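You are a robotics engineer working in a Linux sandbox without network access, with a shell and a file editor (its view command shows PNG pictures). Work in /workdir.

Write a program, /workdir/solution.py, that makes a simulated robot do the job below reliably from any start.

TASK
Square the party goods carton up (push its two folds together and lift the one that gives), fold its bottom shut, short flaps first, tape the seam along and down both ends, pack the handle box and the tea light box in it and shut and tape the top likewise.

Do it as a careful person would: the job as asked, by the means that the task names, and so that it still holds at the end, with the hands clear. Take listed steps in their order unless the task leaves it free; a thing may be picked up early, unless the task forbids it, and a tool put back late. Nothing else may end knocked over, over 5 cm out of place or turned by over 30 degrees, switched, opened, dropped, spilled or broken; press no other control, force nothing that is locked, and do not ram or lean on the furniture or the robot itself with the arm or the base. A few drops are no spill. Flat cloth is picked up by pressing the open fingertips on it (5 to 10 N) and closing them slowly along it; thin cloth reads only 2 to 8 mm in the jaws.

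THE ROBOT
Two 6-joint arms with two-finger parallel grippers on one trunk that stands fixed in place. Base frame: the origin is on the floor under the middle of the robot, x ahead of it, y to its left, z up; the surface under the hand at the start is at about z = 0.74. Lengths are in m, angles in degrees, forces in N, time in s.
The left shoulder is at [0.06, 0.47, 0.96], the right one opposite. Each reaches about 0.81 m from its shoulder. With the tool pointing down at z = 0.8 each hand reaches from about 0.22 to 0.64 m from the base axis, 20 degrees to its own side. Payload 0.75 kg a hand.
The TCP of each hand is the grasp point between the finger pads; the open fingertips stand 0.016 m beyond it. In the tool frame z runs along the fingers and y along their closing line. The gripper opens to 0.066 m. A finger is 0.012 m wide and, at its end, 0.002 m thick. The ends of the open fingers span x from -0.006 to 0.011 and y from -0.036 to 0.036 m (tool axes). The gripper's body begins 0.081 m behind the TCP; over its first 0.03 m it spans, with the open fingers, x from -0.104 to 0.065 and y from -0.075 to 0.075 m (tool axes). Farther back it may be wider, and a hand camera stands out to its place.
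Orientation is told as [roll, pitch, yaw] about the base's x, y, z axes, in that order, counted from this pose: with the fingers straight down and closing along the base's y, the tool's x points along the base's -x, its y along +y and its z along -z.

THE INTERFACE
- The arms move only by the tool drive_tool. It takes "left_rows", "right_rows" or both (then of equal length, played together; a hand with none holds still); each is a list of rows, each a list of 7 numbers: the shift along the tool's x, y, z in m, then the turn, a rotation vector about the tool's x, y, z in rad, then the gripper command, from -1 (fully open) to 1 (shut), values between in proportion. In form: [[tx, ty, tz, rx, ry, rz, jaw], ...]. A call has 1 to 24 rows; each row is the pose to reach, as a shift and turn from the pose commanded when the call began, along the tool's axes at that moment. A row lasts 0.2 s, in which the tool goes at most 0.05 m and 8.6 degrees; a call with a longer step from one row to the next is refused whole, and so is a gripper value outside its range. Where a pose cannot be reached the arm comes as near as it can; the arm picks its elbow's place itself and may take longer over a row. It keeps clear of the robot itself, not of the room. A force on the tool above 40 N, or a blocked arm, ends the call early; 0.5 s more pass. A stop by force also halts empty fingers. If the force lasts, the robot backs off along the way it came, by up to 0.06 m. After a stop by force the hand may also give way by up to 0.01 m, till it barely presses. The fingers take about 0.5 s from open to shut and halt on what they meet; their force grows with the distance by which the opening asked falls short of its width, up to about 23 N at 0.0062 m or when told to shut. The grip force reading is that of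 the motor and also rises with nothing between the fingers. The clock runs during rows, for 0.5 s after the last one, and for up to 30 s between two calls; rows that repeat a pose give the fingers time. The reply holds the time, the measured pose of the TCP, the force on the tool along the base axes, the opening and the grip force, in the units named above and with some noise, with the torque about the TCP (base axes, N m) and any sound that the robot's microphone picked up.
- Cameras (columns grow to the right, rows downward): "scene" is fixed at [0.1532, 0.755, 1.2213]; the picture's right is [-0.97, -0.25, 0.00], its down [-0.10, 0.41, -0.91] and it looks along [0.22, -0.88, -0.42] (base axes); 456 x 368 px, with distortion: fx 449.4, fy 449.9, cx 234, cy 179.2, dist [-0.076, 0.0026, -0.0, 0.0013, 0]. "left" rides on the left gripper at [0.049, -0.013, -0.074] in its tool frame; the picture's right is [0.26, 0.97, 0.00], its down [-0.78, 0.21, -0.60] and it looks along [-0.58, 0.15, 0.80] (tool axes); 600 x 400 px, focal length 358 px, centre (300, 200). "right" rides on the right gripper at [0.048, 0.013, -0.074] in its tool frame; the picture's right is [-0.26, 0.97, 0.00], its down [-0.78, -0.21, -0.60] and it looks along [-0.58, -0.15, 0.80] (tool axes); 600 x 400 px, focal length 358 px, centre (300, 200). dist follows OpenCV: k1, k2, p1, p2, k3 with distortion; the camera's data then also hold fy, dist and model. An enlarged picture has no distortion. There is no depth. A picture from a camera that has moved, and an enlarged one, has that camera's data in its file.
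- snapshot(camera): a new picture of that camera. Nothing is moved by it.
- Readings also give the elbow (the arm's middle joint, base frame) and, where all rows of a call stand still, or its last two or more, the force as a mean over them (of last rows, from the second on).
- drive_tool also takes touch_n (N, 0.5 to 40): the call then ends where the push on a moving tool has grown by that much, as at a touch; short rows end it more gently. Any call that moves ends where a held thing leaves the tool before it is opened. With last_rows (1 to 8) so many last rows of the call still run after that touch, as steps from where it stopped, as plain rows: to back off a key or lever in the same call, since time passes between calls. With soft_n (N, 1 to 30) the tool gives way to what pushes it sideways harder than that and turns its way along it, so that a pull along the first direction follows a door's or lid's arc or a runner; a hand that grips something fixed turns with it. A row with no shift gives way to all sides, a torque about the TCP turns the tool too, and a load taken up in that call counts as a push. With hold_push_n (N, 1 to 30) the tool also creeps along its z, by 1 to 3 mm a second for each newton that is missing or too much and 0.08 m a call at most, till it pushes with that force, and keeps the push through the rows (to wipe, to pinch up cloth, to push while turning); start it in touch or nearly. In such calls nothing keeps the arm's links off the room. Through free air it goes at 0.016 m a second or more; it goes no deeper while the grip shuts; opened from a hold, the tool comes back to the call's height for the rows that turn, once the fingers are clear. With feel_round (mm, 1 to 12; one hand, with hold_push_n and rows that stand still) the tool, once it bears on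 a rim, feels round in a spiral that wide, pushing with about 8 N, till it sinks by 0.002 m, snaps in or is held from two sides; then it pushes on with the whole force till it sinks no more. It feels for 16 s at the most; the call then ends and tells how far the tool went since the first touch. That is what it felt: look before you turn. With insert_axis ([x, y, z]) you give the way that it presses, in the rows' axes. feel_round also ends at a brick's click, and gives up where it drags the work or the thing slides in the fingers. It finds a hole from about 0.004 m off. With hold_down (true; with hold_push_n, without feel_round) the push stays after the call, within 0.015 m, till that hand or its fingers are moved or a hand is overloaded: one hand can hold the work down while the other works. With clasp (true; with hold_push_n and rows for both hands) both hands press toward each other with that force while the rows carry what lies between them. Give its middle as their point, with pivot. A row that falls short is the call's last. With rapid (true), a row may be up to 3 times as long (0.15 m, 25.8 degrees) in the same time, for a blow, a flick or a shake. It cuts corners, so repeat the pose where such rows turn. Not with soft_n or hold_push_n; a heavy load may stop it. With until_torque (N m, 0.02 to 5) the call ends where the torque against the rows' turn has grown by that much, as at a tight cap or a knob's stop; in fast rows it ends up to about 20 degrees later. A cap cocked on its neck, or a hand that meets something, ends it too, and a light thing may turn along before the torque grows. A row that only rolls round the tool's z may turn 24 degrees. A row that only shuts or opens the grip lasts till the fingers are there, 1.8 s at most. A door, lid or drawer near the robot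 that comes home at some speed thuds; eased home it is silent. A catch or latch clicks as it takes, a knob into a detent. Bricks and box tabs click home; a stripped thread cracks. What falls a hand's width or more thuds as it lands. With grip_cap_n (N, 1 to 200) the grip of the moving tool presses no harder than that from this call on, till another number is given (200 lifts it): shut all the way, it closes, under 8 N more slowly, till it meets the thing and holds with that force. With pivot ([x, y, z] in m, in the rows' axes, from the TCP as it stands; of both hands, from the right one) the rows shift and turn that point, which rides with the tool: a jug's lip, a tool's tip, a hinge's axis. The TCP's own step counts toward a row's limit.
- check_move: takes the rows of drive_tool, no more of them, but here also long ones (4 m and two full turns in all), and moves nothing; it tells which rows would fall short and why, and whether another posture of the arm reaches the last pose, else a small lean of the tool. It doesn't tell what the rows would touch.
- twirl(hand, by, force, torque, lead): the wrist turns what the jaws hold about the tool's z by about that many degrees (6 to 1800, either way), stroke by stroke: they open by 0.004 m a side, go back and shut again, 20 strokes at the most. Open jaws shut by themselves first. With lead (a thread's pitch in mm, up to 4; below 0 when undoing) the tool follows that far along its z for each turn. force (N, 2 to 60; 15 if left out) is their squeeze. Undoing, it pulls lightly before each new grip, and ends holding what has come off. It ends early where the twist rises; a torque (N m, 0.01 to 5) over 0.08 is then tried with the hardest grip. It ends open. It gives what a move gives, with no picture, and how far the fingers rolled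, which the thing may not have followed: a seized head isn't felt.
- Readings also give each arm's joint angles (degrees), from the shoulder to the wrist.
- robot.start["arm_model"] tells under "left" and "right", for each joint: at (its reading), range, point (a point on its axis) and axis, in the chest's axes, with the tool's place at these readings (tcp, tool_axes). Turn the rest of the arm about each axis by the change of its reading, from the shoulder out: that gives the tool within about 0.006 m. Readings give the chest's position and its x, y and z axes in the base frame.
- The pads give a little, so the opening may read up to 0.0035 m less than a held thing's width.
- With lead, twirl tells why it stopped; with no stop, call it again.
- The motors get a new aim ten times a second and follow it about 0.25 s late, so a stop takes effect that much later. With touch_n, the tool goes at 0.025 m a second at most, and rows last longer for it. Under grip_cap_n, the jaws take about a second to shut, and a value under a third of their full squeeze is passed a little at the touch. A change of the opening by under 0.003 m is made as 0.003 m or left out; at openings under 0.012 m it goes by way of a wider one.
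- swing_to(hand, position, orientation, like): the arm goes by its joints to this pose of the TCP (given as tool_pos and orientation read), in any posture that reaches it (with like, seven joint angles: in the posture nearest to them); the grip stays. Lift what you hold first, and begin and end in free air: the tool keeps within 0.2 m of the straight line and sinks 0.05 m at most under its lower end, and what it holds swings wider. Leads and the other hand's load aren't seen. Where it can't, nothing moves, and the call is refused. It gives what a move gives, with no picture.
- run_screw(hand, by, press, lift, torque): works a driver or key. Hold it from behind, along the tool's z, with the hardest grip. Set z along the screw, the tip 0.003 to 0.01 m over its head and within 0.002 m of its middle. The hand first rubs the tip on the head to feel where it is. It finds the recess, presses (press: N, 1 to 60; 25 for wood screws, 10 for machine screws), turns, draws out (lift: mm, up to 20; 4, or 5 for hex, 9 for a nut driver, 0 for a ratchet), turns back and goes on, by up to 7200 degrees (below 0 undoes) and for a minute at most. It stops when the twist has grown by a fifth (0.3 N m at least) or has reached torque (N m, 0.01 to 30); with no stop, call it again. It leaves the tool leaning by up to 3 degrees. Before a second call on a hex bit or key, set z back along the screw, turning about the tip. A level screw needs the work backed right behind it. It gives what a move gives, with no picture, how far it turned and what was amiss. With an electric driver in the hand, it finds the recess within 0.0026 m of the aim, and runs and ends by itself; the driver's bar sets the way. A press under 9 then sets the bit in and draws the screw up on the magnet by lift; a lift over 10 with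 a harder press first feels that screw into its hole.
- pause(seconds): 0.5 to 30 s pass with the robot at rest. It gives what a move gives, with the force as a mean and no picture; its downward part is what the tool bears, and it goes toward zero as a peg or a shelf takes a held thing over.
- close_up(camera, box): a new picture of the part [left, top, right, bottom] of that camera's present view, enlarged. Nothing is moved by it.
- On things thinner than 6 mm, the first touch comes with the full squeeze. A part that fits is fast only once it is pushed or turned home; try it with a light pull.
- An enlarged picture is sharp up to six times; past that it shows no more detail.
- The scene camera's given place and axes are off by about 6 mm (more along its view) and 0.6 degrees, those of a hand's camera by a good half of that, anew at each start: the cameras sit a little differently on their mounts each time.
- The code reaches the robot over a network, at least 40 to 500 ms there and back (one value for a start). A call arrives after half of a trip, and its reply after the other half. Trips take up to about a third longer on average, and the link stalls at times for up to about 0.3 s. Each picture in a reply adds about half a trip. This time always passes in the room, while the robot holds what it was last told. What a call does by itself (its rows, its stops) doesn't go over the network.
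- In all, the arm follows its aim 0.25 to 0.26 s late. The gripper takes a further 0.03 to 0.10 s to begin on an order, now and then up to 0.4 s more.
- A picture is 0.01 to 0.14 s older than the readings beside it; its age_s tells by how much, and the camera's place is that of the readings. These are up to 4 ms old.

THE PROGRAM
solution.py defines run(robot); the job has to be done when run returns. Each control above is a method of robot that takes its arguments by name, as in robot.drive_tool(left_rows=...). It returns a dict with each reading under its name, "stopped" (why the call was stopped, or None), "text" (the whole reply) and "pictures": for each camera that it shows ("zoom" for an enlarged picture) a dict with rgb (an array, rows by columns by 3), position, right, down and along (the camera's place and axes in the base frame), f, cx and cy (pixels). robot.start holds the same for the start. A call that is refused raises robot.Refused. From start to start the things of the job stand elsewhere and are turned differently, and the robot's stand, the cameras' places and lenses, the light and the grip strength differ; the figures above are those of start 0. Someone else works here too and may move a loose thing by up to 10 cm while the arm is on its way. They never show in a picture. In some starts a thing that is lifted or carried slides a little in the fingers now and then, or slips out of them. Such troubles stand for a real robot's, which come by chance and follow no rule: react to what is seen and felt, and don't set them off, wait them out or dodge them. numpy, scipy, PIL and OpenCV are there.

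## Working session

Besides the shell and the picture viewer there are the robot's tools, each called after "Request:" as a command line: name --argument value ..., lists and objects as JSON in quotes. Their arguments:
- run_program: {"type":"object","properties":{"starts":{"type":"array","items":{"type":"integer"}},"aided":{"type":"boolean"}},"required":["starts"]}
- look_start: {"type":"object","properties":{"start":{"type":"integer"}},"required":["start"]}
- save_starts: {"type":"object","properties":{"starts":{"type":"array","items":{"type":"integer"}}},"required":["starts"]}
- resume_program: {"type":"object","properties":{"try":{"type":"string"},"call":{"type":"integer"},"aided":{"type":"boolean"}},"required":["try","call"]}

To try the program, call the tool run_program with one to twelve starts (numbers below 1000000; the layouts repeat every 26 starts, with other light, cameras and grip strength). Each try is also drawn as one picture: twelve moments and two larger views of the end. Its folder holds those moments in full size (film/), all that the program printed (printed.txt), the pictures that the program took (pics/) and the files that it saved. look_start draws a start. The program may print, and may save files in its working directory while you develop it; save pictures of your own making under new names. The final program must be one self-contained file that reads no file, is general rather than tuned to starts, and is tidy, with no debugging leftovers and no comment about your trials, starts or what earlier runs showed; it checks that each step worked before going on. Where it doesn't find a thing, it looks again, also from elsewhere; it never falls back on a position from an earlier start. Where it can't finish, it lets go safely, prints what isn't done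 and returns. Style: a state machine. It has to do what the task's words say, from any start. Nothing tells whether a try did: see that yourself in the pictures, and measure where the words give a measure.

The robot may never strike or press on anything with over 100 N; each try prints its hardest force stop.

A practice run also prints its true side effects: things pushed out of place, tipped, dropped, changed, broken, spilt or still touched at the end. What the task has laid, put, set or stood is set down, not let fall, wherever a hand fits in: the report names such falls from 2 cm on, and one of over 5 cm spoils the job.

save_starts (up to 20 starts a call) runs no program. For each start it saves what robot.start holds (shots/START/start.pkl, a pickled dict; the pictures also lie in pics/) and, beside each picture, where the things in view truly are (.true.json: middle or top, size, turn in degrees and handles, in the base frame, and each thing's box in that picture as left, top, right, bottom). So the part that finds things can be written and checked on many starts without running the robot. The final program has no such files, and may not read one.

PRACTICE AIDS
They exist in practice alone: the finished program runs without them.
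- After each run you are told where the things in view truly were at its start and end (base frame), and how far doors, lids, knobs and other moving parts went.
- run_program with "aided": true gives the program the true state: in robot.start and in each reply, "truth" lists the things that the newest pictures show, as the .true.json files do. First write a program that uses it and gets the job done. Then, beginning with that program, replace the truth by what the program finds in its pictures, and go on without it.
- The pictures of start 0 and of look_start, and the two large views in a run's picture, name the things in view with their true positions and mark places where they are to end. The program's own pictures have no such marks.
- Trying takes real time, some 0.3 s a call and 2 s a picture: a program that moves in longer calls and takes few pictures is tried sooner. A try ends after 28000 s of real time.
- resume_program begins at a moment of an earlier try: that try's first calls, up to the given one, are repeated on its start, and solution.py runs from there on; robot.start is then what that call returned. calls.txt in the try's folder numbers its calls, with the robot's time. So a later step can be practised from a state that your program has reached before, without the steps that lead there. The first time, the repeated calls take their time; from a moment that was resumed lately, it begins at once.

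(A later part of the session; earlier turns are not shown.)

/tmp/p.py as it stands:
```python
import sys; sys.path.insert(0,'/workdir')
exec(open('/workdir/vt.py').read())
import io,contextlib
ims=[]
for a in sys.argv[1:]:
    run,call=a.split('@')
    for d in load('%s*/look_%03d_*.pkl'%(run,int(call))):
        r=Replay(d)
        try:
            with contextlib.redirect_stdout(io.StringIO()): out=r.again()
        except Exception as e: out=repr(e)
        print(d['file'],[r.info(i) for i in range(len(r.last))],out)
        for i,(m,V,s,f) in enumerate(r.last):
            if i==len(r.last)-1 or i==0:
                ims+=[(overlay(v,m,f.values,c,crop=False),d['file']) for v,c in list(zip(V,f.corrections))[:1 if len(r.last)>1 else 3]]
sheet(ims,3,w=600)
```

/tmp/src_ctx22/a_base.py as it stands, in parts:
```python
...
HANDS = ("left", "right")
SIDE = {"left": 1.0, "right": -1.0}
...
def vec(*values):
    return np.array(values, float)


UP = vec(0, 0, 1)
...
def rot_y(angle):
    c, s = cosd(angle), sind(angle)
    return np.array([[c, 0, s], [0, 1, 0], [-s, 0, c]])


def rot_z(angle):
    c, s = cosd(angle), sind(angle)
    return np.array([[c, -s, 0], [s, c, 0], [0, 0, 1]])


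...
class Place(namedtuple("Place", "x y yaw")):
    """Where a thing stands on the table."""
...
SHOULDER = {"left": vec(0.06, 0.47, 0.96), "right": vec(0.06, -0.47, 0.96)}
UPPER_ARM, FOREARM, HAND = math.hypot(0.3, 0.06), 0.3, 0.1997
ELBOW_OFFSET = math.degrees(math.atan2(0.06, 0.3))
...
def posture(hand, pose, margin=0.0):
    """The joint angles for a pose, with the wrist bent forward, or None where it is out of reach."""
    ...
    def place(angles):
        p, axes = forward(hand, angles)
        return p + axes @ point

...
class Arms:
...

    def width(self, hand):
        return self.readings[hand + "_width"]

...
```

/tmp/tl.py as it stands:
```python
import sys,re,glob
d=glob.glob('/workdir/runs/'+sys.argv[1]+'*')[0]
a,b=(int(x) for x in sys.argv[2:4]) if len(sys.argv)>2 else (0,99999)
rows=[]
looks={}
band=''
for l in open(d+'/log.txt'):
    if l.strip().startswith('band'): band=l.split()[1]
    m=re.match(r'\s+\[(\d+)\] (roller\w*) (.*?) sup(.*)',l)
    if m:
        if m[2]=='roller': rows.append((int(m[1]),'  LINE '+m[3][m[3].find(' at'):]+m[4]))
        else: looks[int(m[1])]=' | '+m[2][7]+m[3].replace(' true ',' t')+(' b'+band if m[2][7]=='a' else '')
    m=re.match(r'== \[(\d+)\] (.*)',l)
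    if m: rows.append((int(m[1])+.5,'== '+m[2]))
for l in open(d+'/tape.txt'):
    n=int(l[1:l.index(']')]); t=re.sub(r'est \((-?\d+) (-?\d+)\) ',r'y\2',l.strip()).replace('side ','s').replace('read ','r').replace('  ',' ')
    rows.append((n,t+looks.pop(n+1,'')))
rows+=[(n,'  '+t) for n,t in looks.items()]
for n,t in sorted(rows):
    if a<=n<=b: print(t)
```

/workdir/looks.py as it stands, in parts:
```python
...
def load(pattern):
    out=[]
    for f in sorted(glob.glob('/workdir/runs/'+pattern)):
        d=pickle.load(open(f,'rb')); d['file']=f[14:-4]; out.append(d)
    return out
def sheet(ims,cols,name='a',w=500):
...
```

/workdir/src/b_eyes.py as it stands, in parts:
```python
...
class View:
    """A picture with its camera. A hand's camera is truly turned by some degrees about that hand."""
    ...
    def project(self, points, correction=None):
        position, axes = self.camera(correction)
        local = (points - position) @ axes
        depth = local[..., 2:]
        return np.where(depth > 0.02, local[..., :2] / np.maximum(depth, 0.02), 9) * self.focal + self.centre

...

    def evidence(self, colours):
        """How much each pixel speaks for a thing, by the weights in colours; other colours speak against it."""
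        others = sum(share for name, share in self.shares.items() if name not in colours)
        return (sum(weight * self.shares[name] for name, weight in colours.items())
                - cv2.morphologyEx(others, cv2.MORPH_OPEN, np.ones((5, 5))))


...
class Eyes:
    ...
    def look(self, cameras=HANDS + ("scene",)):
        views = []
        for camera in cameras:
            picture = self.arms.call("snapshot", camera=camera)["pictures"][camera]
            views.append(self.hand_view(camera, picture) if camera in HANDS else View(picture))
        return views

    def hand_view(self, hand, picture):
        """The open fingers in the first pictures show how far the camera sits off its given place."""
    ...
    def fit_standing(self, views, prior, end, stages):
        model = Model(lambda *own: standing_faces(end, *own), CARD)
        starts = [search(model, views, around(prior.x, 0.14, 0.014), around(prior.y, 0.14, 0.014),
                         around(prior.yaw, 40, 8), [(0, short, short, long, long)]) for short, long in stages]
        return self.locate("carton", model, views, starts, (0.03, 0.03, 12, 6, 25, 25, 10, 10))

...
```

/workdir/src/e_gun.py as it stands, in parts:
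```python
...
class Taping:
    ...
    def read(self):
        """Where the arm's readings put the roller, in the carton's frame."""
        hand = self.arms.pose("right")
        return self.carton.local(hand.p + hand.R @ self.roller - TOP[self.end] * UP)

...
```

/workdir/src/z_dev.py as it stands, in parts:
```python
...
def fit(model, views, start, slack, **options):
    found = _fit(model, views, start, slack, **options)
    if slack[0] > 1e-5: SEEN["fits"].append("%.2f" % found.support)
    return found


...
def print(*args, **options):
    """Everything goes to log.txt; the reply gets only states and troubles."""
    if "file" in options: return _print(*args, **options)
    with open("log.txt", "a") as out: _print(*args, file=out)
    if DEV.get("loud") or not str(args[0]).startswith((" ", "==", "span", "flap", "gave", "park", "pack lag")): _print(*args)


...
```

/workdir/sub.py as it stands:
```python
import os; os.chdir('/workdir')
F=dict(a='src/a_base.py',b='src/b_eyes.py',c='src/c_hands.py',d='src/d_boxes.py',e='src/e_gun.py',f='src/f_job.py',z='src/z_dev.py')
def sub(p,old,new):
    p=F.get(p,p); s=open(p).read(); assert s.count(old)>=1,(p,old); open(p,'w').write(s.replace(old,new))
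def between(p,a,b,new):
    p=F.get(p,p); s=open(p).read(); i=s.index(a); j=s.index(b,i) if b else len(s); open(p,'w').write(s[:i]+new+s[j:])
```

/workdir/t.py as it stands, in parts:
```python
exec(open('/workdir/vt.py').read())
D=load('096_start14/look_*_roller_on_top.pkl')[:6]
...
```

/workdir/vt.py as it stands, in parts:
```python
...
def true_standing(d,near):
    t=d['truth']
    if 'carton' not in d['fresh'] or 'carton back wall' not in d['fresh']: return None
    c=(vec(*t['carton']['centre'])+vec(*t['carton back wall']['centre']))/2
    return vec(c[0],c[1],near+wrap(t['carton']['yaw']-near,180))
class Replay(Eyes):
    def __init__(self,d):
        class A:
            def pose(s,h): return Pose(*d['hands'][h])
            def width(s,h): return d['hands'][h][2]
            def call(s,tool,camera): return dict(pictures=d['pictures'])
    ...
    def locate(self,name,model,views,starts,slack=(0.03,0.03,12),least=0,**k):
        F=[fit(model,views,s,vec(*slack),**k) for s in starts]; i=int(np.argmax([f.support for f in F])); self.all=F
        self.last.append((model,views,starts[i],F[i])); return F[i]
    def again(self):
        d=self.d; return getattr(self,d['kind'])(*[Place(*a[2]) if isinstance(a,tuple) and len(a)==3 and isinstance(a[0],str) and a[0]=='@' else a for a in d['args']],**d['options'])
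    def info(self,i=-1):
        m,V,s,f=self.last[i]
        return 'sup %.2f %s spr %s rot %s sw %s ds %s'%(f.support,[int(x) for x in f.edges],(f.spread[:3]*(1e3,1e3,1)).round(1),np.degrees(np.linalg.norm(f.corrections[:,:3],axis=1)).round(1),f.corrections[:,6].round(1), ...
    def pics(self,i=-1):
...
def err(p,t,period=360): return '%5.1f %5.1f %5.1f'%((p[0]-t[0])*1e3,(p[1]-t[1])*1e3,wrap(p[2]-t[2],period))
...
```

```bash
cd /workdir && sed -n '/fold_long_flaps t=/,/recover t=/p' runs/145_start134/log.txt | cut -c1-150 | head -24; grep -n "not seen\|UNSEEN" runs/145_start142/log.txt | head -20; python3 /tmp/p.py 145_start134@392 145_start134@398 145_start134@402
```

```text
== [351] bottom fold_long_flaps t=555
   [364] standing (411 -132 160.5) skew -1 short [85. 69.] long [92. 95.] |  sup 0.73 0.62
      seam 2 4.8 0.38
   [365] seam_closed True sup 0.61 0.53 0.06
== [365] bottom take_gun t=582
   [368] gun (556 -576 15.7) sup 0.68
   [371] gun_below (603 -594 15.0) sup 0.91 0.43
   [377] gun_below (606 -585 15.8) sup 0.94 0.94
== [389] bottom tape_far_end t=637
   [392] roller UNSEEN sup 0.09 0.09 0.09
   [394] roller UNSEEN sup 0.10 0.15 0.07
   [396] roller UNSEEN sup 0.13 0.20 0.04
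   [398] roller UNSEEN sup 0.08 0.18 0.08
   [400] roller UNSEEN sup 0.09 0.13 0.07
   [402] roller UNSEEN sup 0.17 0.06 0.01
   !! ('the roller is not found over the seam',) [('tape_far_end', 2091), ('line_up', 1694)]
tape_far_end: the roller is not found over the seam
== [402] bottom recover t=652
== [442] bottom fold_long_flaps t=729
   [456] standing (376 -109 161.8) skew -1 short [90. 71.] long [96. 91.] |  sup 0.74 0.53
      seam 8 5.7 0.34
   [457] seam_closed True sup 0.72 0.75 0.69
== [457] bottom take_gun t=757
   [460] gun (561 -570 18.9) sup 0.72
180:   [593] roller_ahead UNSEEN sup 
182:   [595] roller_ahead UNSEEN sup 
184:   [597] roller_ahead UNSEEN sup 
185:tape_far_end: the roller is not seen
229:   [695] roller_ahead UNSEEN sup 
231:   [697] roller_ahead UNSEEN sup 
233:   [699] roller_ahead UNSEEN sup 
234:tape_far_end: the roller is not seen
272:   [794] roller_ahead UNSEEN sup 
274:   [796] roller_ahead UNSEEN sup 
276:   [798] roller_ahead UNSEEN sup 
277:tape_far_end: the roller is not seen
145_start134/look_392_roller ['sup 0.09 [9] spr [8.2 7.1 1.6] rot [5.] sw [-0.] ds [ 5.  9. -1.]', 'sup 0.30 [31] spr [3.9 3.6 0. ] rot [0.] sw [-0.3] ds [ 0. -4. -0.]'] [ 0.573 -0.21   0.97 ]
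145_start134/look_398_roller ['sup 0.18 [17] spr [8.  7.  1.7] rot [3.3] sw [0.] ds [-2. -3.  1.]', 'sup 0.64 [83] spr [3.7 3.5 0. ] rot [0.] sw [-0.3] ds [3. 4. 0.]'] [ 0.549 -0.233  0.983]
145_start134/look_402_roller ['sup 0.17 [14] spr [4.5 6.  1.6] rot [5.3] sw [-0.] ds [-7. -2.  2.]', 'sup 0.55 [24] spr [4.  3.8 0. ] rot [0.] sw [-0.2] ds [ 1. -2. -0.]'] [ 0.602 -0.118  0.948]
```

View /workdir/view/a.png

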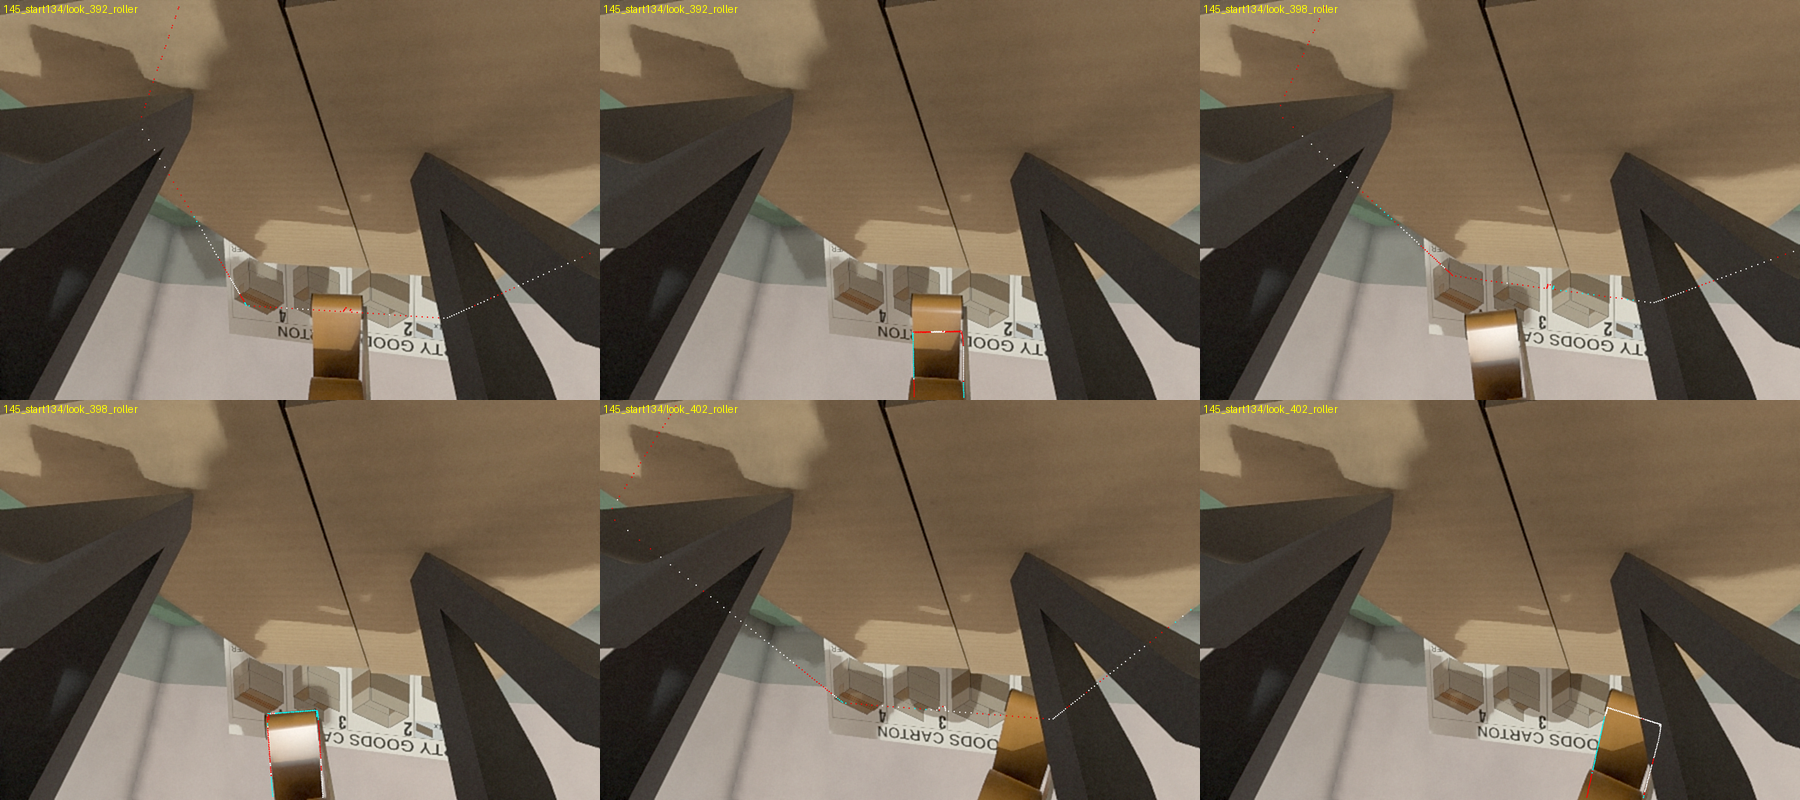

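```bash
cd /workdir && python3 /tmp/p.py 145_start134@364 145_start134@456 145_start134@365 145_start134@457
```

```text
145_start134/look_364_standing ['sup 0.73 [214, 94] spr [7.7 7.5 1.3] rot [8.2 0.8] sw [ 0.3 -2. ] ds [ 40. -54.   2.]'] Standing(place=Place(x=np.float64(0.41100314139742106), y=np.float64(-0.13232961699740303), yaw=np.float64(160.46766711558664)), skew=np.float64(-1.0044435625275758), short_flaps=array([84.648, 68.673]), long_flaps=array([91.563, 95.252]))
145_start134/look_456_standing ['sup 0.74 [213, 122] spr [7.7 6.8 1.3] rot [4.3 0.4] sw [ 0.7 -1.1] ds [ 23. -52.   6.]'] Standing(place=Place(x=np.float64(0.3761714709414384), y=np.float64(-0.1085900189237458), yaw=np.float64(161.75009539951782)), skew=np.float64(-1.2398628605831172), short_flaps=array([90.025, 70.53 ]), long_flaps=array([96.486, 91.179]))
145_start134/look_365_seam_closed ['sup 0.61 [54] spr [7.4 6.8 1.7] rot [8.7] sw [-0.1] ds [-7. 13.  1.]'] True
145_start134/look_457_seam_closed ['sup 0.75 [56] spr [6.9 6.  1.7] rot [7.] sw [-0.1] ds [-6. -1. -0.]'] True
```

View /workdir/view/a.png

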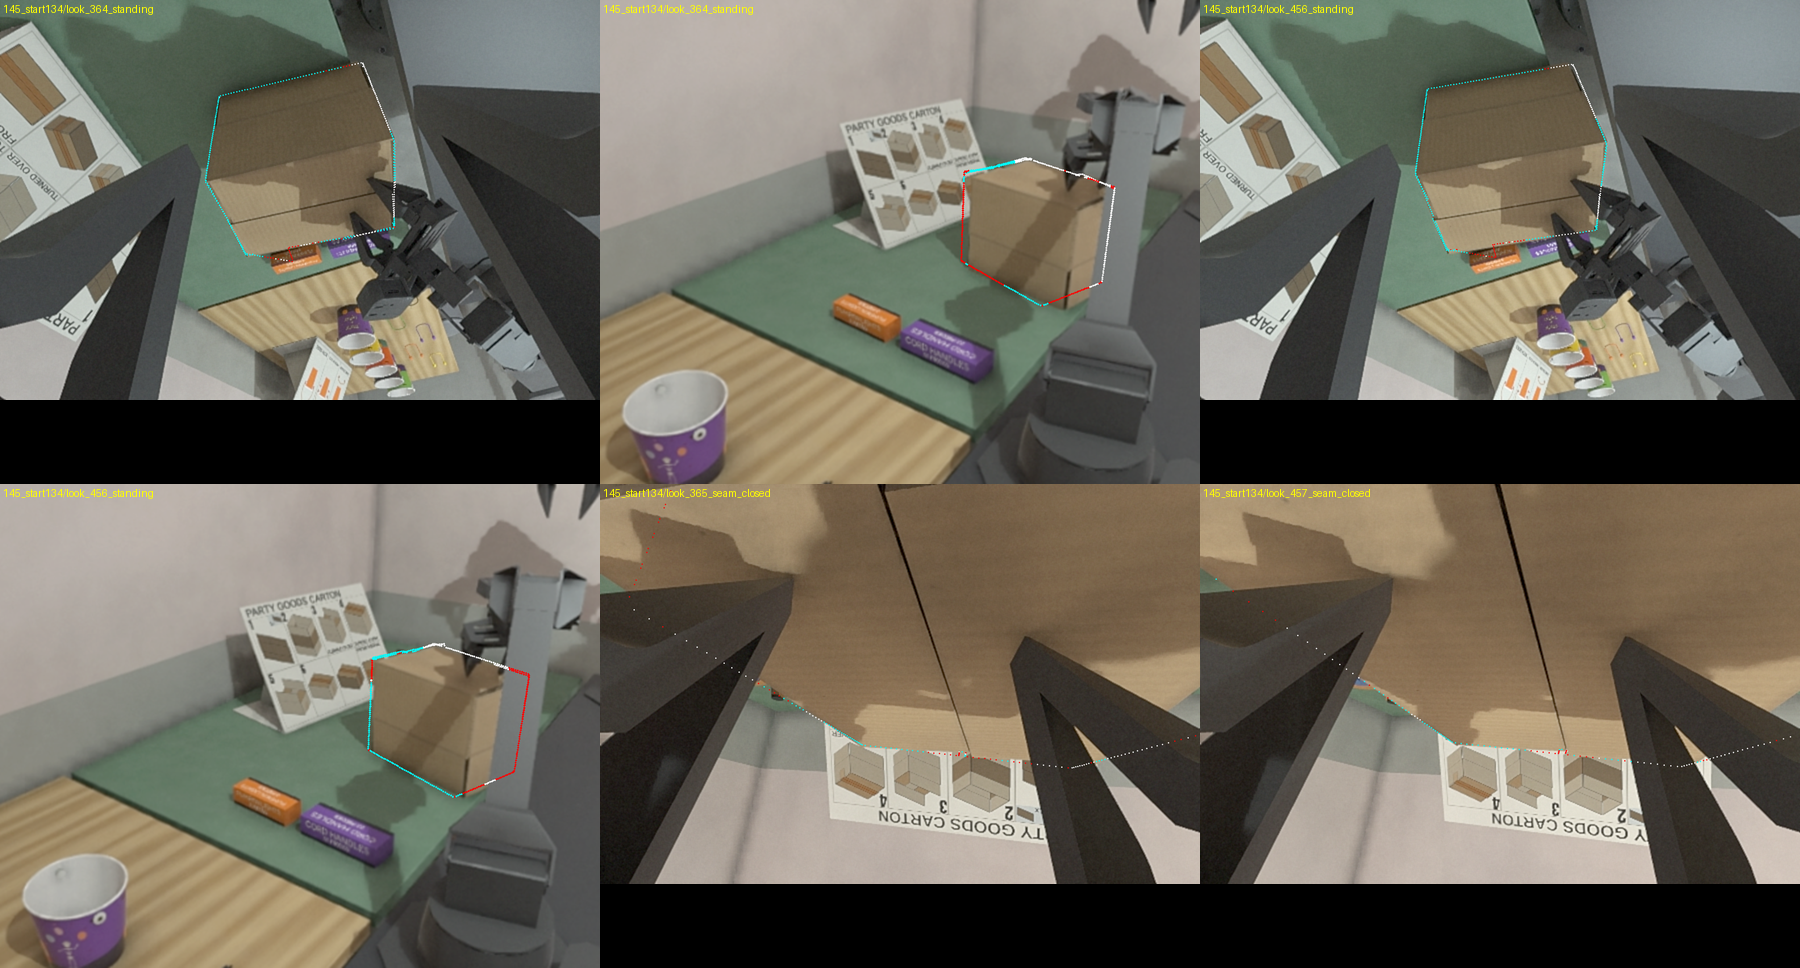

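```bash
cd /workdir && sed -n '/^SHOULDER\|^LINKS\|^JOINT/,+3p;/^def forward/,/^def within_reach/p' src/a_base.py; sed -n 30,70p src/z_dev.py
```

```text
SHOULDER = {"left": vec(0.06, 0.47, 0.96), "right": vec(0.06, -0.47, 0.96)}
UPPER_ARM, FOREARM, HAND = math.hypot(0.3, 0.06), 0.3, 0.1997
ELBOW_OFFSET = math.degrees(math.atan2(0.06, 0.3))
WRIST_TO_TOOL = np.array([[0, 0, 1.0], [0, 1, 0], [-1, 0, 0]])
JOINT_LOW, JOINT_HIGH = vec(-175, -104, 2, -175, -105, -175), vec(175, 70, 178, 175, 126, 175)
STIFFNESS = vec(85, 240, 350, 140, 600, 20)


def forward(hand, q):
    """The tool's place and axes at the joint angles q."""
    side = -SIDE[hand]
    base = rot_z(side * q[0])
    forearm = base @ rot_y(q[1] + q[2] - 90)
    wrist = SHOULDER[hand] + base @ rot_y(q[1] + ELBOW_OFFSET) @ UP * UPPER_ARM + forearm[:, 0] * FOREARM
    axes = forearm @ rot_x(side * q[3]) @ rot_y(q[4]) @ rot_x(side * q[5]) @ WRIST_TO_TOOL
    return wrist + axes[:, 2] * HAND, axes


def stretch(hand, pose):
    """How far the wrist is from the shoulder."""
    return np.linalg.norm(pose.p - pose.R[:, 2] * HAND - SHOULDER[hand])


def posture(hand, pose, margin=0.0):
    """The joint angles for a pose, with the wrist bent forward, or None where it is out of reach."""
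    side, reach = -SIDE[hand], stretch(hand, pose)
    if not 0.1 < reach < UPPER_ARM + FOREARM - 1e-4:
        return None
    wrist = pose.p - pose.R[:, 2] * HAND - SHOULDER[hand]
    at_shoulder = math.acos((UPPER_ARM ** 2 + reach ** 2 - FOREARM ** 2) / (2 * UPPER_ARM * reach))
    at_elbow = math.acos((UPPER_ARM ** 2 + FOREARM ** 2 - reach ** 2) / (2 * UPPER_ARM * FOREARM))
    swing = azimuth_of(wrist)
    lift = math.degrees(math.atan2(math.hypot(*wrist[:2]), wrist[2]) - at_shoulder) - ELBOW_OFFSET
    bend = 180 - math.degrees(at_elbow) + ELBOW_OFFSET
    m = (rot_z(swing) @ rot_y(lift + bend - 90)).T @ pose.R @ WRIST_TO_TOOL.T
    q = vec(side * swing, lift, bend, side * math.degrees(math.atan2(m[1, 0], -m[2, 0])),
            math.degrees(math.acos(np.clip(m[0, 0], -1, 1))), side * math.degrees(math.atan2(m[0, 1], m[0, 2])))
    return q if min((q - JOINT_LOW).min(), (JOINT_HIGH - q).min()) >= margin else None


def within_reach(hand, *poses):
def describe(kind, result, args, arms):
    t = {k: v for k, v in SEEN["truth"].items() if k in SEEN["fresh"]}
    flaps = " ".join("".join(w[0] for w in k.split()[1:]) + "=%.0f" % v["now"] for k, v in sorted(t.items()) if "now" in v and "carton" in k and abs(v["now"]) > 1.5 and ("wall" not in k or "left" in k))
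    thing = lambda n, add=0: (*t[n]["centre"][:2], t[n]["yaw"] + add) if n in t else None
    if kind.startswith("gun"):
        side, result = ("", result) if kind == "gun_below" else ("side %d " % result[1], result[0])
        g = t.get("blue tape gun")
        return side + show(result) + off(result, g and (*Place(*g["handles"][0][:2], g["yaw"]).point(0.13, 0.0265)[:2], g["yaw"])) + (" tilt %s" % g.get("tilt") if g else "")
    if kind == "boxes": return " ".join(n[0] + show(p) + off(p, thing(n), 180) for n, p in result.items())
    if kind == "box_below": return args[0][0] + show(result) + off(result, thing(args[0]), 180)
    if kind == "lying": return show(result[0]) + off(result[0], thing("carton", 180)) + " open %.0f " % result[1] + flaps
    if kind == "standing": return show(result.place) + off(result.place, true_middle(), 180) + " skew %.0f short %s long %s | " % (result.skew, result.short_flaps.round(), result.long_flaps.round()) + flaps
    if kind == "short_flaps": return show(result[0]) + off(result[0], true_middle(), 180) + " %s | " % result[1] + flaps
    if kind == "roller":
        c, r = args[0], result; tc = true_middle(); hand = arms.pose("right")
        text = show(c) + off(c, tc, 180) + " at " + mm(c.local(r)) + " hand " + mm((r - hand.p) @ hand.R)
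        if tc and "blue tape gun" in t: text += " err " + mm(c.local(r) - tc._replace(yaw=c.yaw + wrap(tc.yaw - c.yaw, 180)).local(true_roller(hand)))
        return text
    if kind in ("roller_on_top", "roller_ahead"):
        tc = true_middle()
        return mm(result) + (" true " + mm(tc._replace(yaw=args[0].yaw + wrap(tc.yaw - args[0].yaw, 180)).local(true_roller(arms.pose("right")))[:2]) if tc and "blue tape gun" in t else "")
    return str(result)


def logged(kind):
    plain_method = getattr(Eyes, kind)
    def method(self, *args, **options):
        SEEN.update(fresh=[], pictures={}, fits=[]); mounts = copy.deepcopy(self.mounts); text = "UNSEEN"
        try:
            result = plain_method(self, *args, **options)
            try: text = describe(kind, result, args, self.arms)
            except Exception as e: text = repr(e)
            return result
        finally:
            print("   [%d] %s %s sup %s" % (self.arms.count, kind, text, " ".join(SEEN["fits"] if len(SEEN["fits"]) < 9 else sorted(SEEN["fits"])[-3:])))
            pickle.dump(dict(kind=kind, call=self.arms.count, pictures=SEEN["pictures"], truth=SEEN["truth"], fresh=SEEN["fresh"], mounts=mounts, astride=self.astride,
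                             hands={h: tuple(self.arms.pose(h, self.arms.width(h))) for h in HANDS}, args=[plain(a) for a in args], options=options),
                        open("look_%03d_%s.pkl" % (self.arms.count, kind), "wb"))
    setattr(Eyes, kind, method)
for kind in [k for k in vars(Eyes) if not k.startswith("_") and k not in ("look", "hand_view", "locate", "shut", "fit_lying", "fit_standing", "fit_gun")]: logged(kind)
_fit = fit
```

```bash
cd /workdir && cat > /tmp/e3.py <<'EOF'
from sub import *
sub('a', '''    def width(self, hand):
''', '''    def links(self, hand):
        """Points along the arm, from the shoulder to the hand."""
        pose = self.pose(hand)
        joints = [SHOULDER[hand], vec(*self.readings[hand + "_elbow"]), pose.p - HAND * pose.R[:, 2], pose.p]
        return np.concatenate([np.linspace(a, b, 12) for a, b in zip(joints, joints[1:])])

    def width(self, hand):
''')
sub('b', '''    def evidence(self, colours):''', '''    def discount(self, links):
        """Takes the light grey of an arm for dark, which speaks neither for a thing nor against it."""
        arm = np.zeros_like(self.clear)
        for pixel, depth in zip(self.project(links), (links - self.position) @ self.axes[:, 2]):
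            if depth > 0.1:
                cv2.circle(arm, pixel.astype(int).tolist(), int(0.055 * self.focal[0] / depth), 1, -1)
        self.shares["dark"] = self.shares["dark"] + arm * self.shares["light"]
        self.shares["light"] = (1 - arm) * self.shares["light"]

    def evidence(self, colours):''')
sub('b', '''            views.append(self.hand_view(camera, picture) if camera in HANDS else View(picture))
''', '''            views.append(self.hand_view(camera, picture) if camera in HANDS else View(picture))
            for hand in set(HANDS) - {camera}:
                views[-1].discount(self.arms.links(hand))
''')
sub('vt.py', '''            def width(s,h)''', '''            def links(s,h):
                pose=s.pose(h); q=posture(h,pose,-30)
                if q is None or globals().get('NOARM'): return np.array([SHOULDER[h]-5*UP])
                e=SHOULDER[h]+rot_z(-SIDE[h]*q[0])@rot_y(q[1]+ELBOW_OFFSET)@UP*UPPER_ARM; J=[SHOULDER[h],e,pose.p-HAND*pose.R[:,2],pose.p]
                return np.concatenate([np.linspace(a,b,12) for a,b in zip(J,J[1:])])
            def width(s,h)''')
EOF
python3 /tmp/e3.py; cat looks.py | head -20; cat > /tmp/s2.py <<'EOF'
import sys; sys.path.insert(0,'/workdir')
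exec(open('/workdir/vt.py').read())
import io,contextlib,os,glob
from multiprocessing import Pool
def one(f):
    global NOARM
    d=load(f)[0]
    if 'left' in d['pictures']: return None
    out=[]
    for NOARM in (1,0):
        r=Replay(d); s=r.again(); F=r.last[-1][3]; t=true_standing(d,s.place.yaw)
        out.append((err(s.place,t,180) if t is not None else '%4.0f %4.0f %5.1f'%(s.place.x*1e3,s.place.y*1e3,s.place.yaw))+' sup %.2f rot %.1f'%(F.support,np.degrees(np.linalg.norm(F.corrections[0,:3]))))
    prior=Place(*d['args'][0][2]); m,V,_,_=r.last[-1]
    G=fit(m,V,vec(*prior,0,90,90,90,90),vec(0.03, 0.03, 12, 6, 25, 25, 10, 10)); p=G.values[:3]
    out.append((err(p,t,180) if t is not None else '%4.0f %4.0f %5.1f'%(p[0]*1e3,p[1]*1e3,p[2]))+' sup %.2f'%G.support)
    return d['file'].replace('start','').replace('look_','').replace('_standing','')+' | '+' | '.join(out)
fs=[f[len('/workdir/runs/'):] for a in sys.argv[1:] for f in sorted(glob.glob('/workdir/runs/'+a+'/look_*_standing.pkl'))]
with Pool(2) as P:
    for x in P.imap(one,fs):
        if x: print(x,flush=True)
EOF
python3 /tmp/s2.py '145_start*' '136_start*'
```

```text
import glob,pickle,sys,numpy as np
from PIL import Image, ImageDraw
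def load(pattern):
    out=[]
    for f in sorted(glob.glob('/workdir/runs/'+pattern)):
        d=pickle.load(open(f,'rb')); d['file']=f[14:-4]; out.append(d)
    return out
def sheet(ims,cols,name='a',w=500):
    ims=[(Image.fromarray(np.ascontiguousarray(i).astype(np.uint8)).convert('RGB'),t) for i,t in ims]
    ims=[(i.resize((w,int(i.height*w/i.width)),Image.LANCZOS),t) for i,t in ims]
    h=max(i.height for i,_ in ims)
    W=Image.new('RGB',(w*cols,h*((len(ims)+cols-1)//cols)))
    for k,(i,t) in enumerate(ims):
        ImageDraw.Draw(i).text((3,3),t,fill=(255,255,0)); W.paste(i,((k%cols)*w,(k//cols)*h))
    W.save('/workdir/view/%s.png'%name)
145_130/218 |  367 -139 164.0 sup 0.90 rot 3.6 |  367 -139 164.0 sup 0.89 rot 3.6 |  368 -139 164.0 sup 0.90
145_130/403 |  350 -130 169.6 sup 0.96 rot 2.8 |  350 -130 169.6 sup 0.96 rot 2.7 |  350 -130 169.5 sup 0.96
145_132/228 |  348 -236 178.2 sup 0.74 rot 1.3 |  350 -236 177.7 sup 0.75 rot 1.5 |  358 -154 178.3 sup 0.23
145_133/221 |  366 -135 165.0 sup 0.84 rot 3.0 |  366 -134 165.0 sup 0.85 rot 2.9 |  366 -134 165.0 sup 0.85
145_133/454 |  332 -143 161.0 sup 0.85 rot 2.7 |  332 -143 161.0 sup 0.85 rot 2.7 |  333 -144 160.8 sup 0.85
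145_134/364 |  411 -132 160.5 sup 0.73 rot 8.2 |  409 -132 161.3 sup 0.72 rot 7.9 |  381 -119 167.0 sup 0.77
145_134/456 |  376 -109 161.8 sup 0.74 rot 4.3 |  377 -109 161.6 sup 0.73 rot 4.4 |  380 -113 161.2 sup 0.74
145_134/811 |  405  -93 166.0 sup 0.91 rot 3.9 |  404  -93 165.9 sup 0.91 rot 3.9 |  406  -96 165.8 sup 0.91
145_135/231 |  369 -128 163.6 sup 0.70 rot 3.1 |  369 -128 163.6 sup 0.70 rot 3.1 |  369 -128 163.1 sup 0.89
145_135/539 |  398 -103 163.0 sup 0.94 rot 2.6 |  398 -103 163.0 sup 0.94 rot 2.7 |  399 -104 162.8 sup 0.95
145_135/637 |  396 -100 162.5 sup 0.93 rot 3.0 |  396 -100 162.6 sup 0.94 rot 2.9 |  397 -100 162.4 sup 0.95
145_136/202 |  369 -130 163.7 sup 0.84 rot 2.1 |  369 -130 163.7 sup 0.84 rot 2.1 |  368 -131 163.7 sup 0.84
145_136/513 |  396  -99 164.5 sup 0.98 rot 2.9 |  397  -99 164.5 sup 0.98 rot 2.9 |  397  -99 164.5 sup 0.98
145_139/272 |  358 -139 167.2 sup 0.86 rot 4.6 |  358 -139 167.2 sup 0.86 rot 4.6 |  359 -139 167.2 sup 0.87
145_139/591 |  381 -111 166.3 sup 0.97 rot 5.4 |  381 -112 166.3 sup 0.97 rot 5.4 |  382 -112 166.3 sup 0.97
145_140/203 |  360 -133 164.0 sup 0.89 rot 3.2 |  360 -133 164.0 sup 0.89 rot 3.2 |  360 -132 164.0 sup 0.89
145_140/541 |  388 -123 165.3 sup 0.87 rot 3.0 |  388 -123 165.3 sup 0.87 rot 3.0 |  388 -122 165.3 sup 0.87
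145_141/206 |  364 -129 167.1 sup 0.94 rot 2.9 |  364 -129 167.1 sup 0.94 rot 2.9 |  364 -129 167.1 sup 0.94
145_141/552 |  393 -101 166.3 sup 0.98 rot 2.6 |  393 -101 166.3 sup 0.98 rot 2.6 |  393 -101 166.3 sup 0.98
145_142/205 |  367 -138 164.1 sup 0.93 rot 1.8 |  367 -138 164.1 sup 0.93 rot 1.9 |  367 -137 164.1 sup 0.93
145_142/539 |  392 -105 164.4 sup 0.96 rot 3.7 |  392 -105 164.4 sup 0.97 rot 3.7 |  393 -105 164.4 sup 0.97
145_142/639 |  393 -103 162.9 sup 0.97 rot 4.1 |  393 -103 162.9 sup 0.97 rot 4.1 |  393 -103 162.9 sup 0.97
145_142/741 |  387 -100 160.8 sup 0.96 rot 4.3 |  387 -100 160.8 sup 0.97 rot 4.3 |  387 -100 160.8 sup 0.97
145_142/838 |  382  -96 158.4 sup 0.97 rot 4.4 |  382  -96 158.4 sup 0.97 rot 4.3 |  382  -96 158.4 sup 0.97
145_145/239 |  369 -121 167.6 sup 0.88 rot 1.0 |  368 -121 167.5 sup 0.87 rot 1.0 |  369 -122 167.5 sup 0.89
145_145/559 |  392  -98 167.9 sup 0.95 rot 1.6 |  392  -98 167.9 sup 0.95 rot 1.6 |  391  -98 167.9 sup 0.95
145_147/228 |  374 -119 162.2 sup 0.93 rot 2.9 |  374 -119 162.2 sup 0.93 rot 2.9 |  374 -119 162.3 sup 0.93
145_147/590 |  398  -97 165.5 sup 0.97 rot 2.6 |  398  -97 165.5 sup 0.97 rot 2.6 |  398  -97 165.5 sup 0.97
136_105/209 |   1.7   0.4   0.1 sup 0.91 rot 1.9 |   1.9   0.5   0.2 sup 0.91 rot 1.9 |   1.8   0.9   0.1 sup 0.91
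136_111/186 |   3.6  -1.3  -1.5 sup 0.96 rot 2.8 |   3.5  -1.3  -1.5 sup 0.96 rot 2.8 |   3.5  -1.3  -1.5 sup 0.96
136_111/493 |   6.9   4.5  -0.0 sup 0.98 rot 3.1 |   6.9   4.6  -0.0 sup 0.98 rot 3.1 |   6.9   4.6  -0.0 sup 0.98
136_112/215 |   6.2   1.4   0.4 sup 0.82 rot 2.3 |   6.4   0.7   0.3 sup 0.83 rot 2.2 |   6.3   1.3   0.3 sup 0.83
136_112/526 |   3.4   4.1   0.4 sup 0.87 rot 2.7 |   2.4   4.2   0.4 sup 0.90 rot 2.8 |   2.4   4.2   0.4 sup 0.90
136_117/197 |   0.9   3.3  -0.2 sup 0.93 rot 3.0 |   0.9   3.3  -0.2 sup 0.93 rot 3.0 |   0.9   3.3  -0.2 sup 0.93
136_117/506 |   0.2   8.7  -0.7 sup 0.98 rot 2.5 |   0.2   8.6  -0.7 sup 0.98 rot 2.5 |   0.2   8.6  -0.7 sup 0.98
136_118/229 |   2.7   3.6  -0.0 sup 0.98 rot 4.6 |   2.7   3.3   0.0 sup 0.98 rot 4.6 |   2.7   3.3   0.0 sup 0.98
136_118/578 |   1.1   8.5   0.0 sup 0.97 rot 3.5 |   1.0   8.5   0.0 sup 0.97 rot 3.5 |   1.0   8.5   0.0 sup 0.97
136_120/240 |   3.6  -5.0  -1.5 sup 0.89 rot 2.1 |   3.5  -5.0  -1.5 sup 0.89 rot 2.1 |   3.5  -4.4  -1.5 sup 0.89
136_120/554 |   2.6   3.8  -0.2 sup 0.97 rot 2.4 |   2.6   3.8  -0.2 sup 0.97 rot 2.4 |   3.2   3.7  -0.2 sup 0.97
136_122/199 |  -1.9  -7.7  -1.2 sup 0.80 rot 2.4 |  -1.9  -7.6  -1.3 sup 0.80 rot 2.4 |  -2.4  -7.5  -1.2 sup 0.80
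136_122/537 |   0.4   2.1   0.2 sup 0.92 rot 4.5 |   0.4   2.1   0.2 sup 0.92 rot 4.5 |   1.1   2.0   0.1 sup 0.92
136_123/159 |   3.1   1.9  -1.1 sup 0.94 rot 3.1 |   3.0   1.9  -1.1 sup 0.94 rot 3.1 |   3.0   1.9  -1.1 sup 0.94
136_123/359 |   3.8   2.2  -1.0 sup 0.93 rot 3.0 |   3.8   2.2  -1.0 sup 0.93 rot 3.0 |   3.8   2.2  -1.0 sup 0.93
136_123/687 |   2.7   6.5   0.1 sup 0.98 rot 3.2 |   2.7   6.5   0.1 sup 0.98 rot 3.2 |   2.7   6.5   0.1 sup 0.98
136_124/252 |   5.4  -5.9  -1.1 sup 0.93 rot 2.0 |   5.4  -5.8  -1.1 sup 0.93 rot 2.0 |   5.8  -5.3  -1.1 sup 0.93
136_124/339 |   4.0  -5.2  -1.0 sup 0.92 rot 2.3 |   4.0  -5.2  -1.0 sup 0.92 rot 2.3 |   3.9  -4.7  -1.0 sup 0.92
136_124/768 |   2.4   1.5  -0.1 sup 0.96 rot 3.0 |   2.4   1.5  -0.1 sup 0.96 rot 3.0 |   3.1   1.5  -0.1 sup 0.96
136_125/229 |  -2.5 -11.2  -0.8 sup 0.86 rot 3.6 |  -3.1 -11.3  -0.8 sup 0.86 rot 3.7 |  -2.8 -10.1  -0.8 sup 0.86
136_125/545 |  -4.0  -6.9   0.0 sup 0.99 rot 3.8 |  -3.3  -6.6   0.1 sup 0.99 rot 3.8 |  -3.4  -5.9  -0.0 sup 0.99
136_126/217 |  -3.2  -8.2  -0.3 sup 0.89 rot 3.1 |  -3.2  -8.3  -0.3 sup 0.89 rot 3.1 |  -3.2  -8.3  -0.3 sup 0.89
136_126/519 |   4.0   5.6  -0.4 sup 0.96 rot 2.8 |   4.1   5.5  -0.4 sup 0.96 rot 2.8 |   4.1   5.5  -0.4 sup 0.96
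136_127/220 |  -3.0   1.9   0.1 sup 0.84 rot 2.3 |  -5.0   4.2   0.9 sup 0.84 rot 2.6 |  -3.1   3.9   0.9 sup 0.84
136_127/542 |   0.1   2.4   0.5 sup 0.87 rot 3.1 |  -0.2   2.4   0.3 sup 0.89 rot 3.0 |  -0.3   2.7  -0.5 sup 0.90
```

```bash
cd /workdir && cat > /tmp/e4.py <<'EOF'
from sub import *
between('a','    def links(self, hand):','    def width(self, hand):','')
between('b','    def discount(self, links):','    def evidence(self, colours):','')
sub('b','''            for hand in set(HANDS) - {camera}:
                views[-1].discount(self.arms.links(hand))
''','')
sub('b','''        return self.locate("carton", model, views, starts, (0.03, 0.03, 12, 6, 25, 25, 10, 10))''','''        starts.append(vec(*prior, *starts[0][3:]))
        return self.locate("carton", model, views, starts, (0.03, 0.03, 12, 6, 25, 25, 10, 10))''')
EOF
python3 /tmp/e4.py; sed -n 140,186p runs/145_start142/log.txt | cut -c1-120 | grep -v "^      seam" | tr '\n' ';' | sed 's/  */ /g'; echo; python3 /tmp/tl.py 145_start142 565 600; python3 - <<'EOF'
exec(open('/workdir/vt.py').read())
ims=[]
for c in (575,583,589,591,593,597):
    for d in load('145_start142/look_%03d_roller_ahead.pkl'%c): ims.append((d['pictures']['left']['rgb'],d['file']))
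sheet(ims,3,w=600)
EOF
```

```text
 sunk [np.float32(1.48), np.float32(2.83)]; [490] short_flaps (378 -44 89.4) True | sup 0.90 0.93;== [490] top turn_for_taping t=791; [494] standing (378 -44 89.3) skew 2 short [97. 98.] long [-1. 1.] | sup 0.93;flap 0.0026;== [503] top turn_for_taping t=812; [507] standing (405 -104 163.6) skew 2 short [95. 97.] long [0. 0.] | sup 0.92;flap 0.0026;flap 0.0026;flap held back 0.016;== [522] top turn_for_taping t=838; [526] standing (401 -109 164.5) skew 1 short [89. 85.] long [24. 31.] | sup 0.87 0.92 0.89;== [526] top fold_long_flaps t=843; [539] standing (392 -105 164.4) skew 2 short [93. 86.] long [97. 90.] | sup 0.96 0.89; [540] seam_closed True sup 0.58 0.63 0.55;== [540] top take_gun t=870; [543] gun (428 -590 7.2) sup 0.82; [547] gun_below (426 -572 12.3) sup 0.94 0.94; [553] gun_below (426 -570 13.1) sup 0.94 0.94;== [565] top tape_far_end t=924; [568] roller (392 -105 164.4) at (-160 11 892) hand (97 36 213) sup 0.51 0.49 0.54 0.87; band 1.54; [571] roller_ahead (-156 -6) sup ; band 1.55; [573] roller_ahead (-136 -6) sup ; band 1.55; [575] roller_ahead (-136 -6) sup ; band 1.49; [577] roller_ahead (-136 -3) sup ; band 1.40; [579] roller_ahead (-136 -0) sup ; band 1.40; [581] roller_ahead (-136 5) sup ; band 1.26; [586] roller_ahead (-113 -1) sup ; band 0.62; [591] roller_ahead (-102 8) sup ; band 0.49; [593] roller_ahead UNSEEN sup ; band 0.49; [595] roller_ahead UNSEEN sup ; band 0.52; [597] roller_ahead UNSEEN sup ;tape_far_end: the roller is not seen;== [597] top recover t=953;
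== top tape_far_end t=924
  LINE  at (-160 11 892) hand (97 36 213) 0.51 0.49 0.54 0.87
[569] (-166 25 11) s-4 r(-161 -0 21) y-0 T-0.08 w21.8
[570] (-156 -54 3) s-4 r(-156 -2 -51) y-2 T-0.20 w21.8 | a(-156 -6) b1.54
[572] (-102 -54 -5) s-12 r(-125 5 -55) y2 T1.11 w22.4 rip | a(-136 -6) b1.55
[574] (-103 -38 -3) s-7 r(-123 8 -54) y-3 T0.47 w22.4 | a(-136 -6) b1.55
[576] (-98 -38 -3) s-2 r(-122 12 -51) y-3 T0.82 w22.8 | a(-136 -3) b1.49
[578] (-96 -22 0) s1 r(-122 16 -36) y1 T0.85 w22.8 rip | a(-136 -0) b1.40
[580] (-95 -9 3) s1 r(-122 18 -22) y1 T0.80 w22.8 rip | a(-136 5) b1.40
[582] (-93 1 6) s-3 r(-117 10 -4) y-3 T0.57 w22.8 rip
[583] (-93 8 8) s-3 r(-112 7 2) y-6 T0.56 w22.8
[584] (-93 15 9) s-3 r(-103 4 9) y-9 T0.08 w22.4
[585] (-115 20 12) s1 r(-113 -0 12) y-13 T-0.35 w21.8 rip | a(-113 -1) b1.26
[587] (-115 22 17) s1 r(-114 1 13) y-0 T-0.25 w21.8
[588] (-115 20 17) s3 r(-114 1 13) y0 T-0.20 w21.8
[589] (-99 4 17) s3 r(-111 1 11) y-0 T0.35 w21.8 rip
[590] (-85 -12 17) s3 r(-102 0 5) y-1 T0.59 w21.8 | a(-102 8) b0.62
[592] (-68 -13 18) s-1 r(-86 -2 -0) y5 T0.73 w22.4 | aUNSEEN b0.49
[594] (-51 -13 18) s-4 r(-69 -6 0) y2 T0.81 w22.4 rip | aUNSEEN b0.49
[596] (-41 -12 19) s-5 r(-58 -8 0) y-0 T0.78 w22.4 | aUNSEEN b0.52
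== top recover t=953
```

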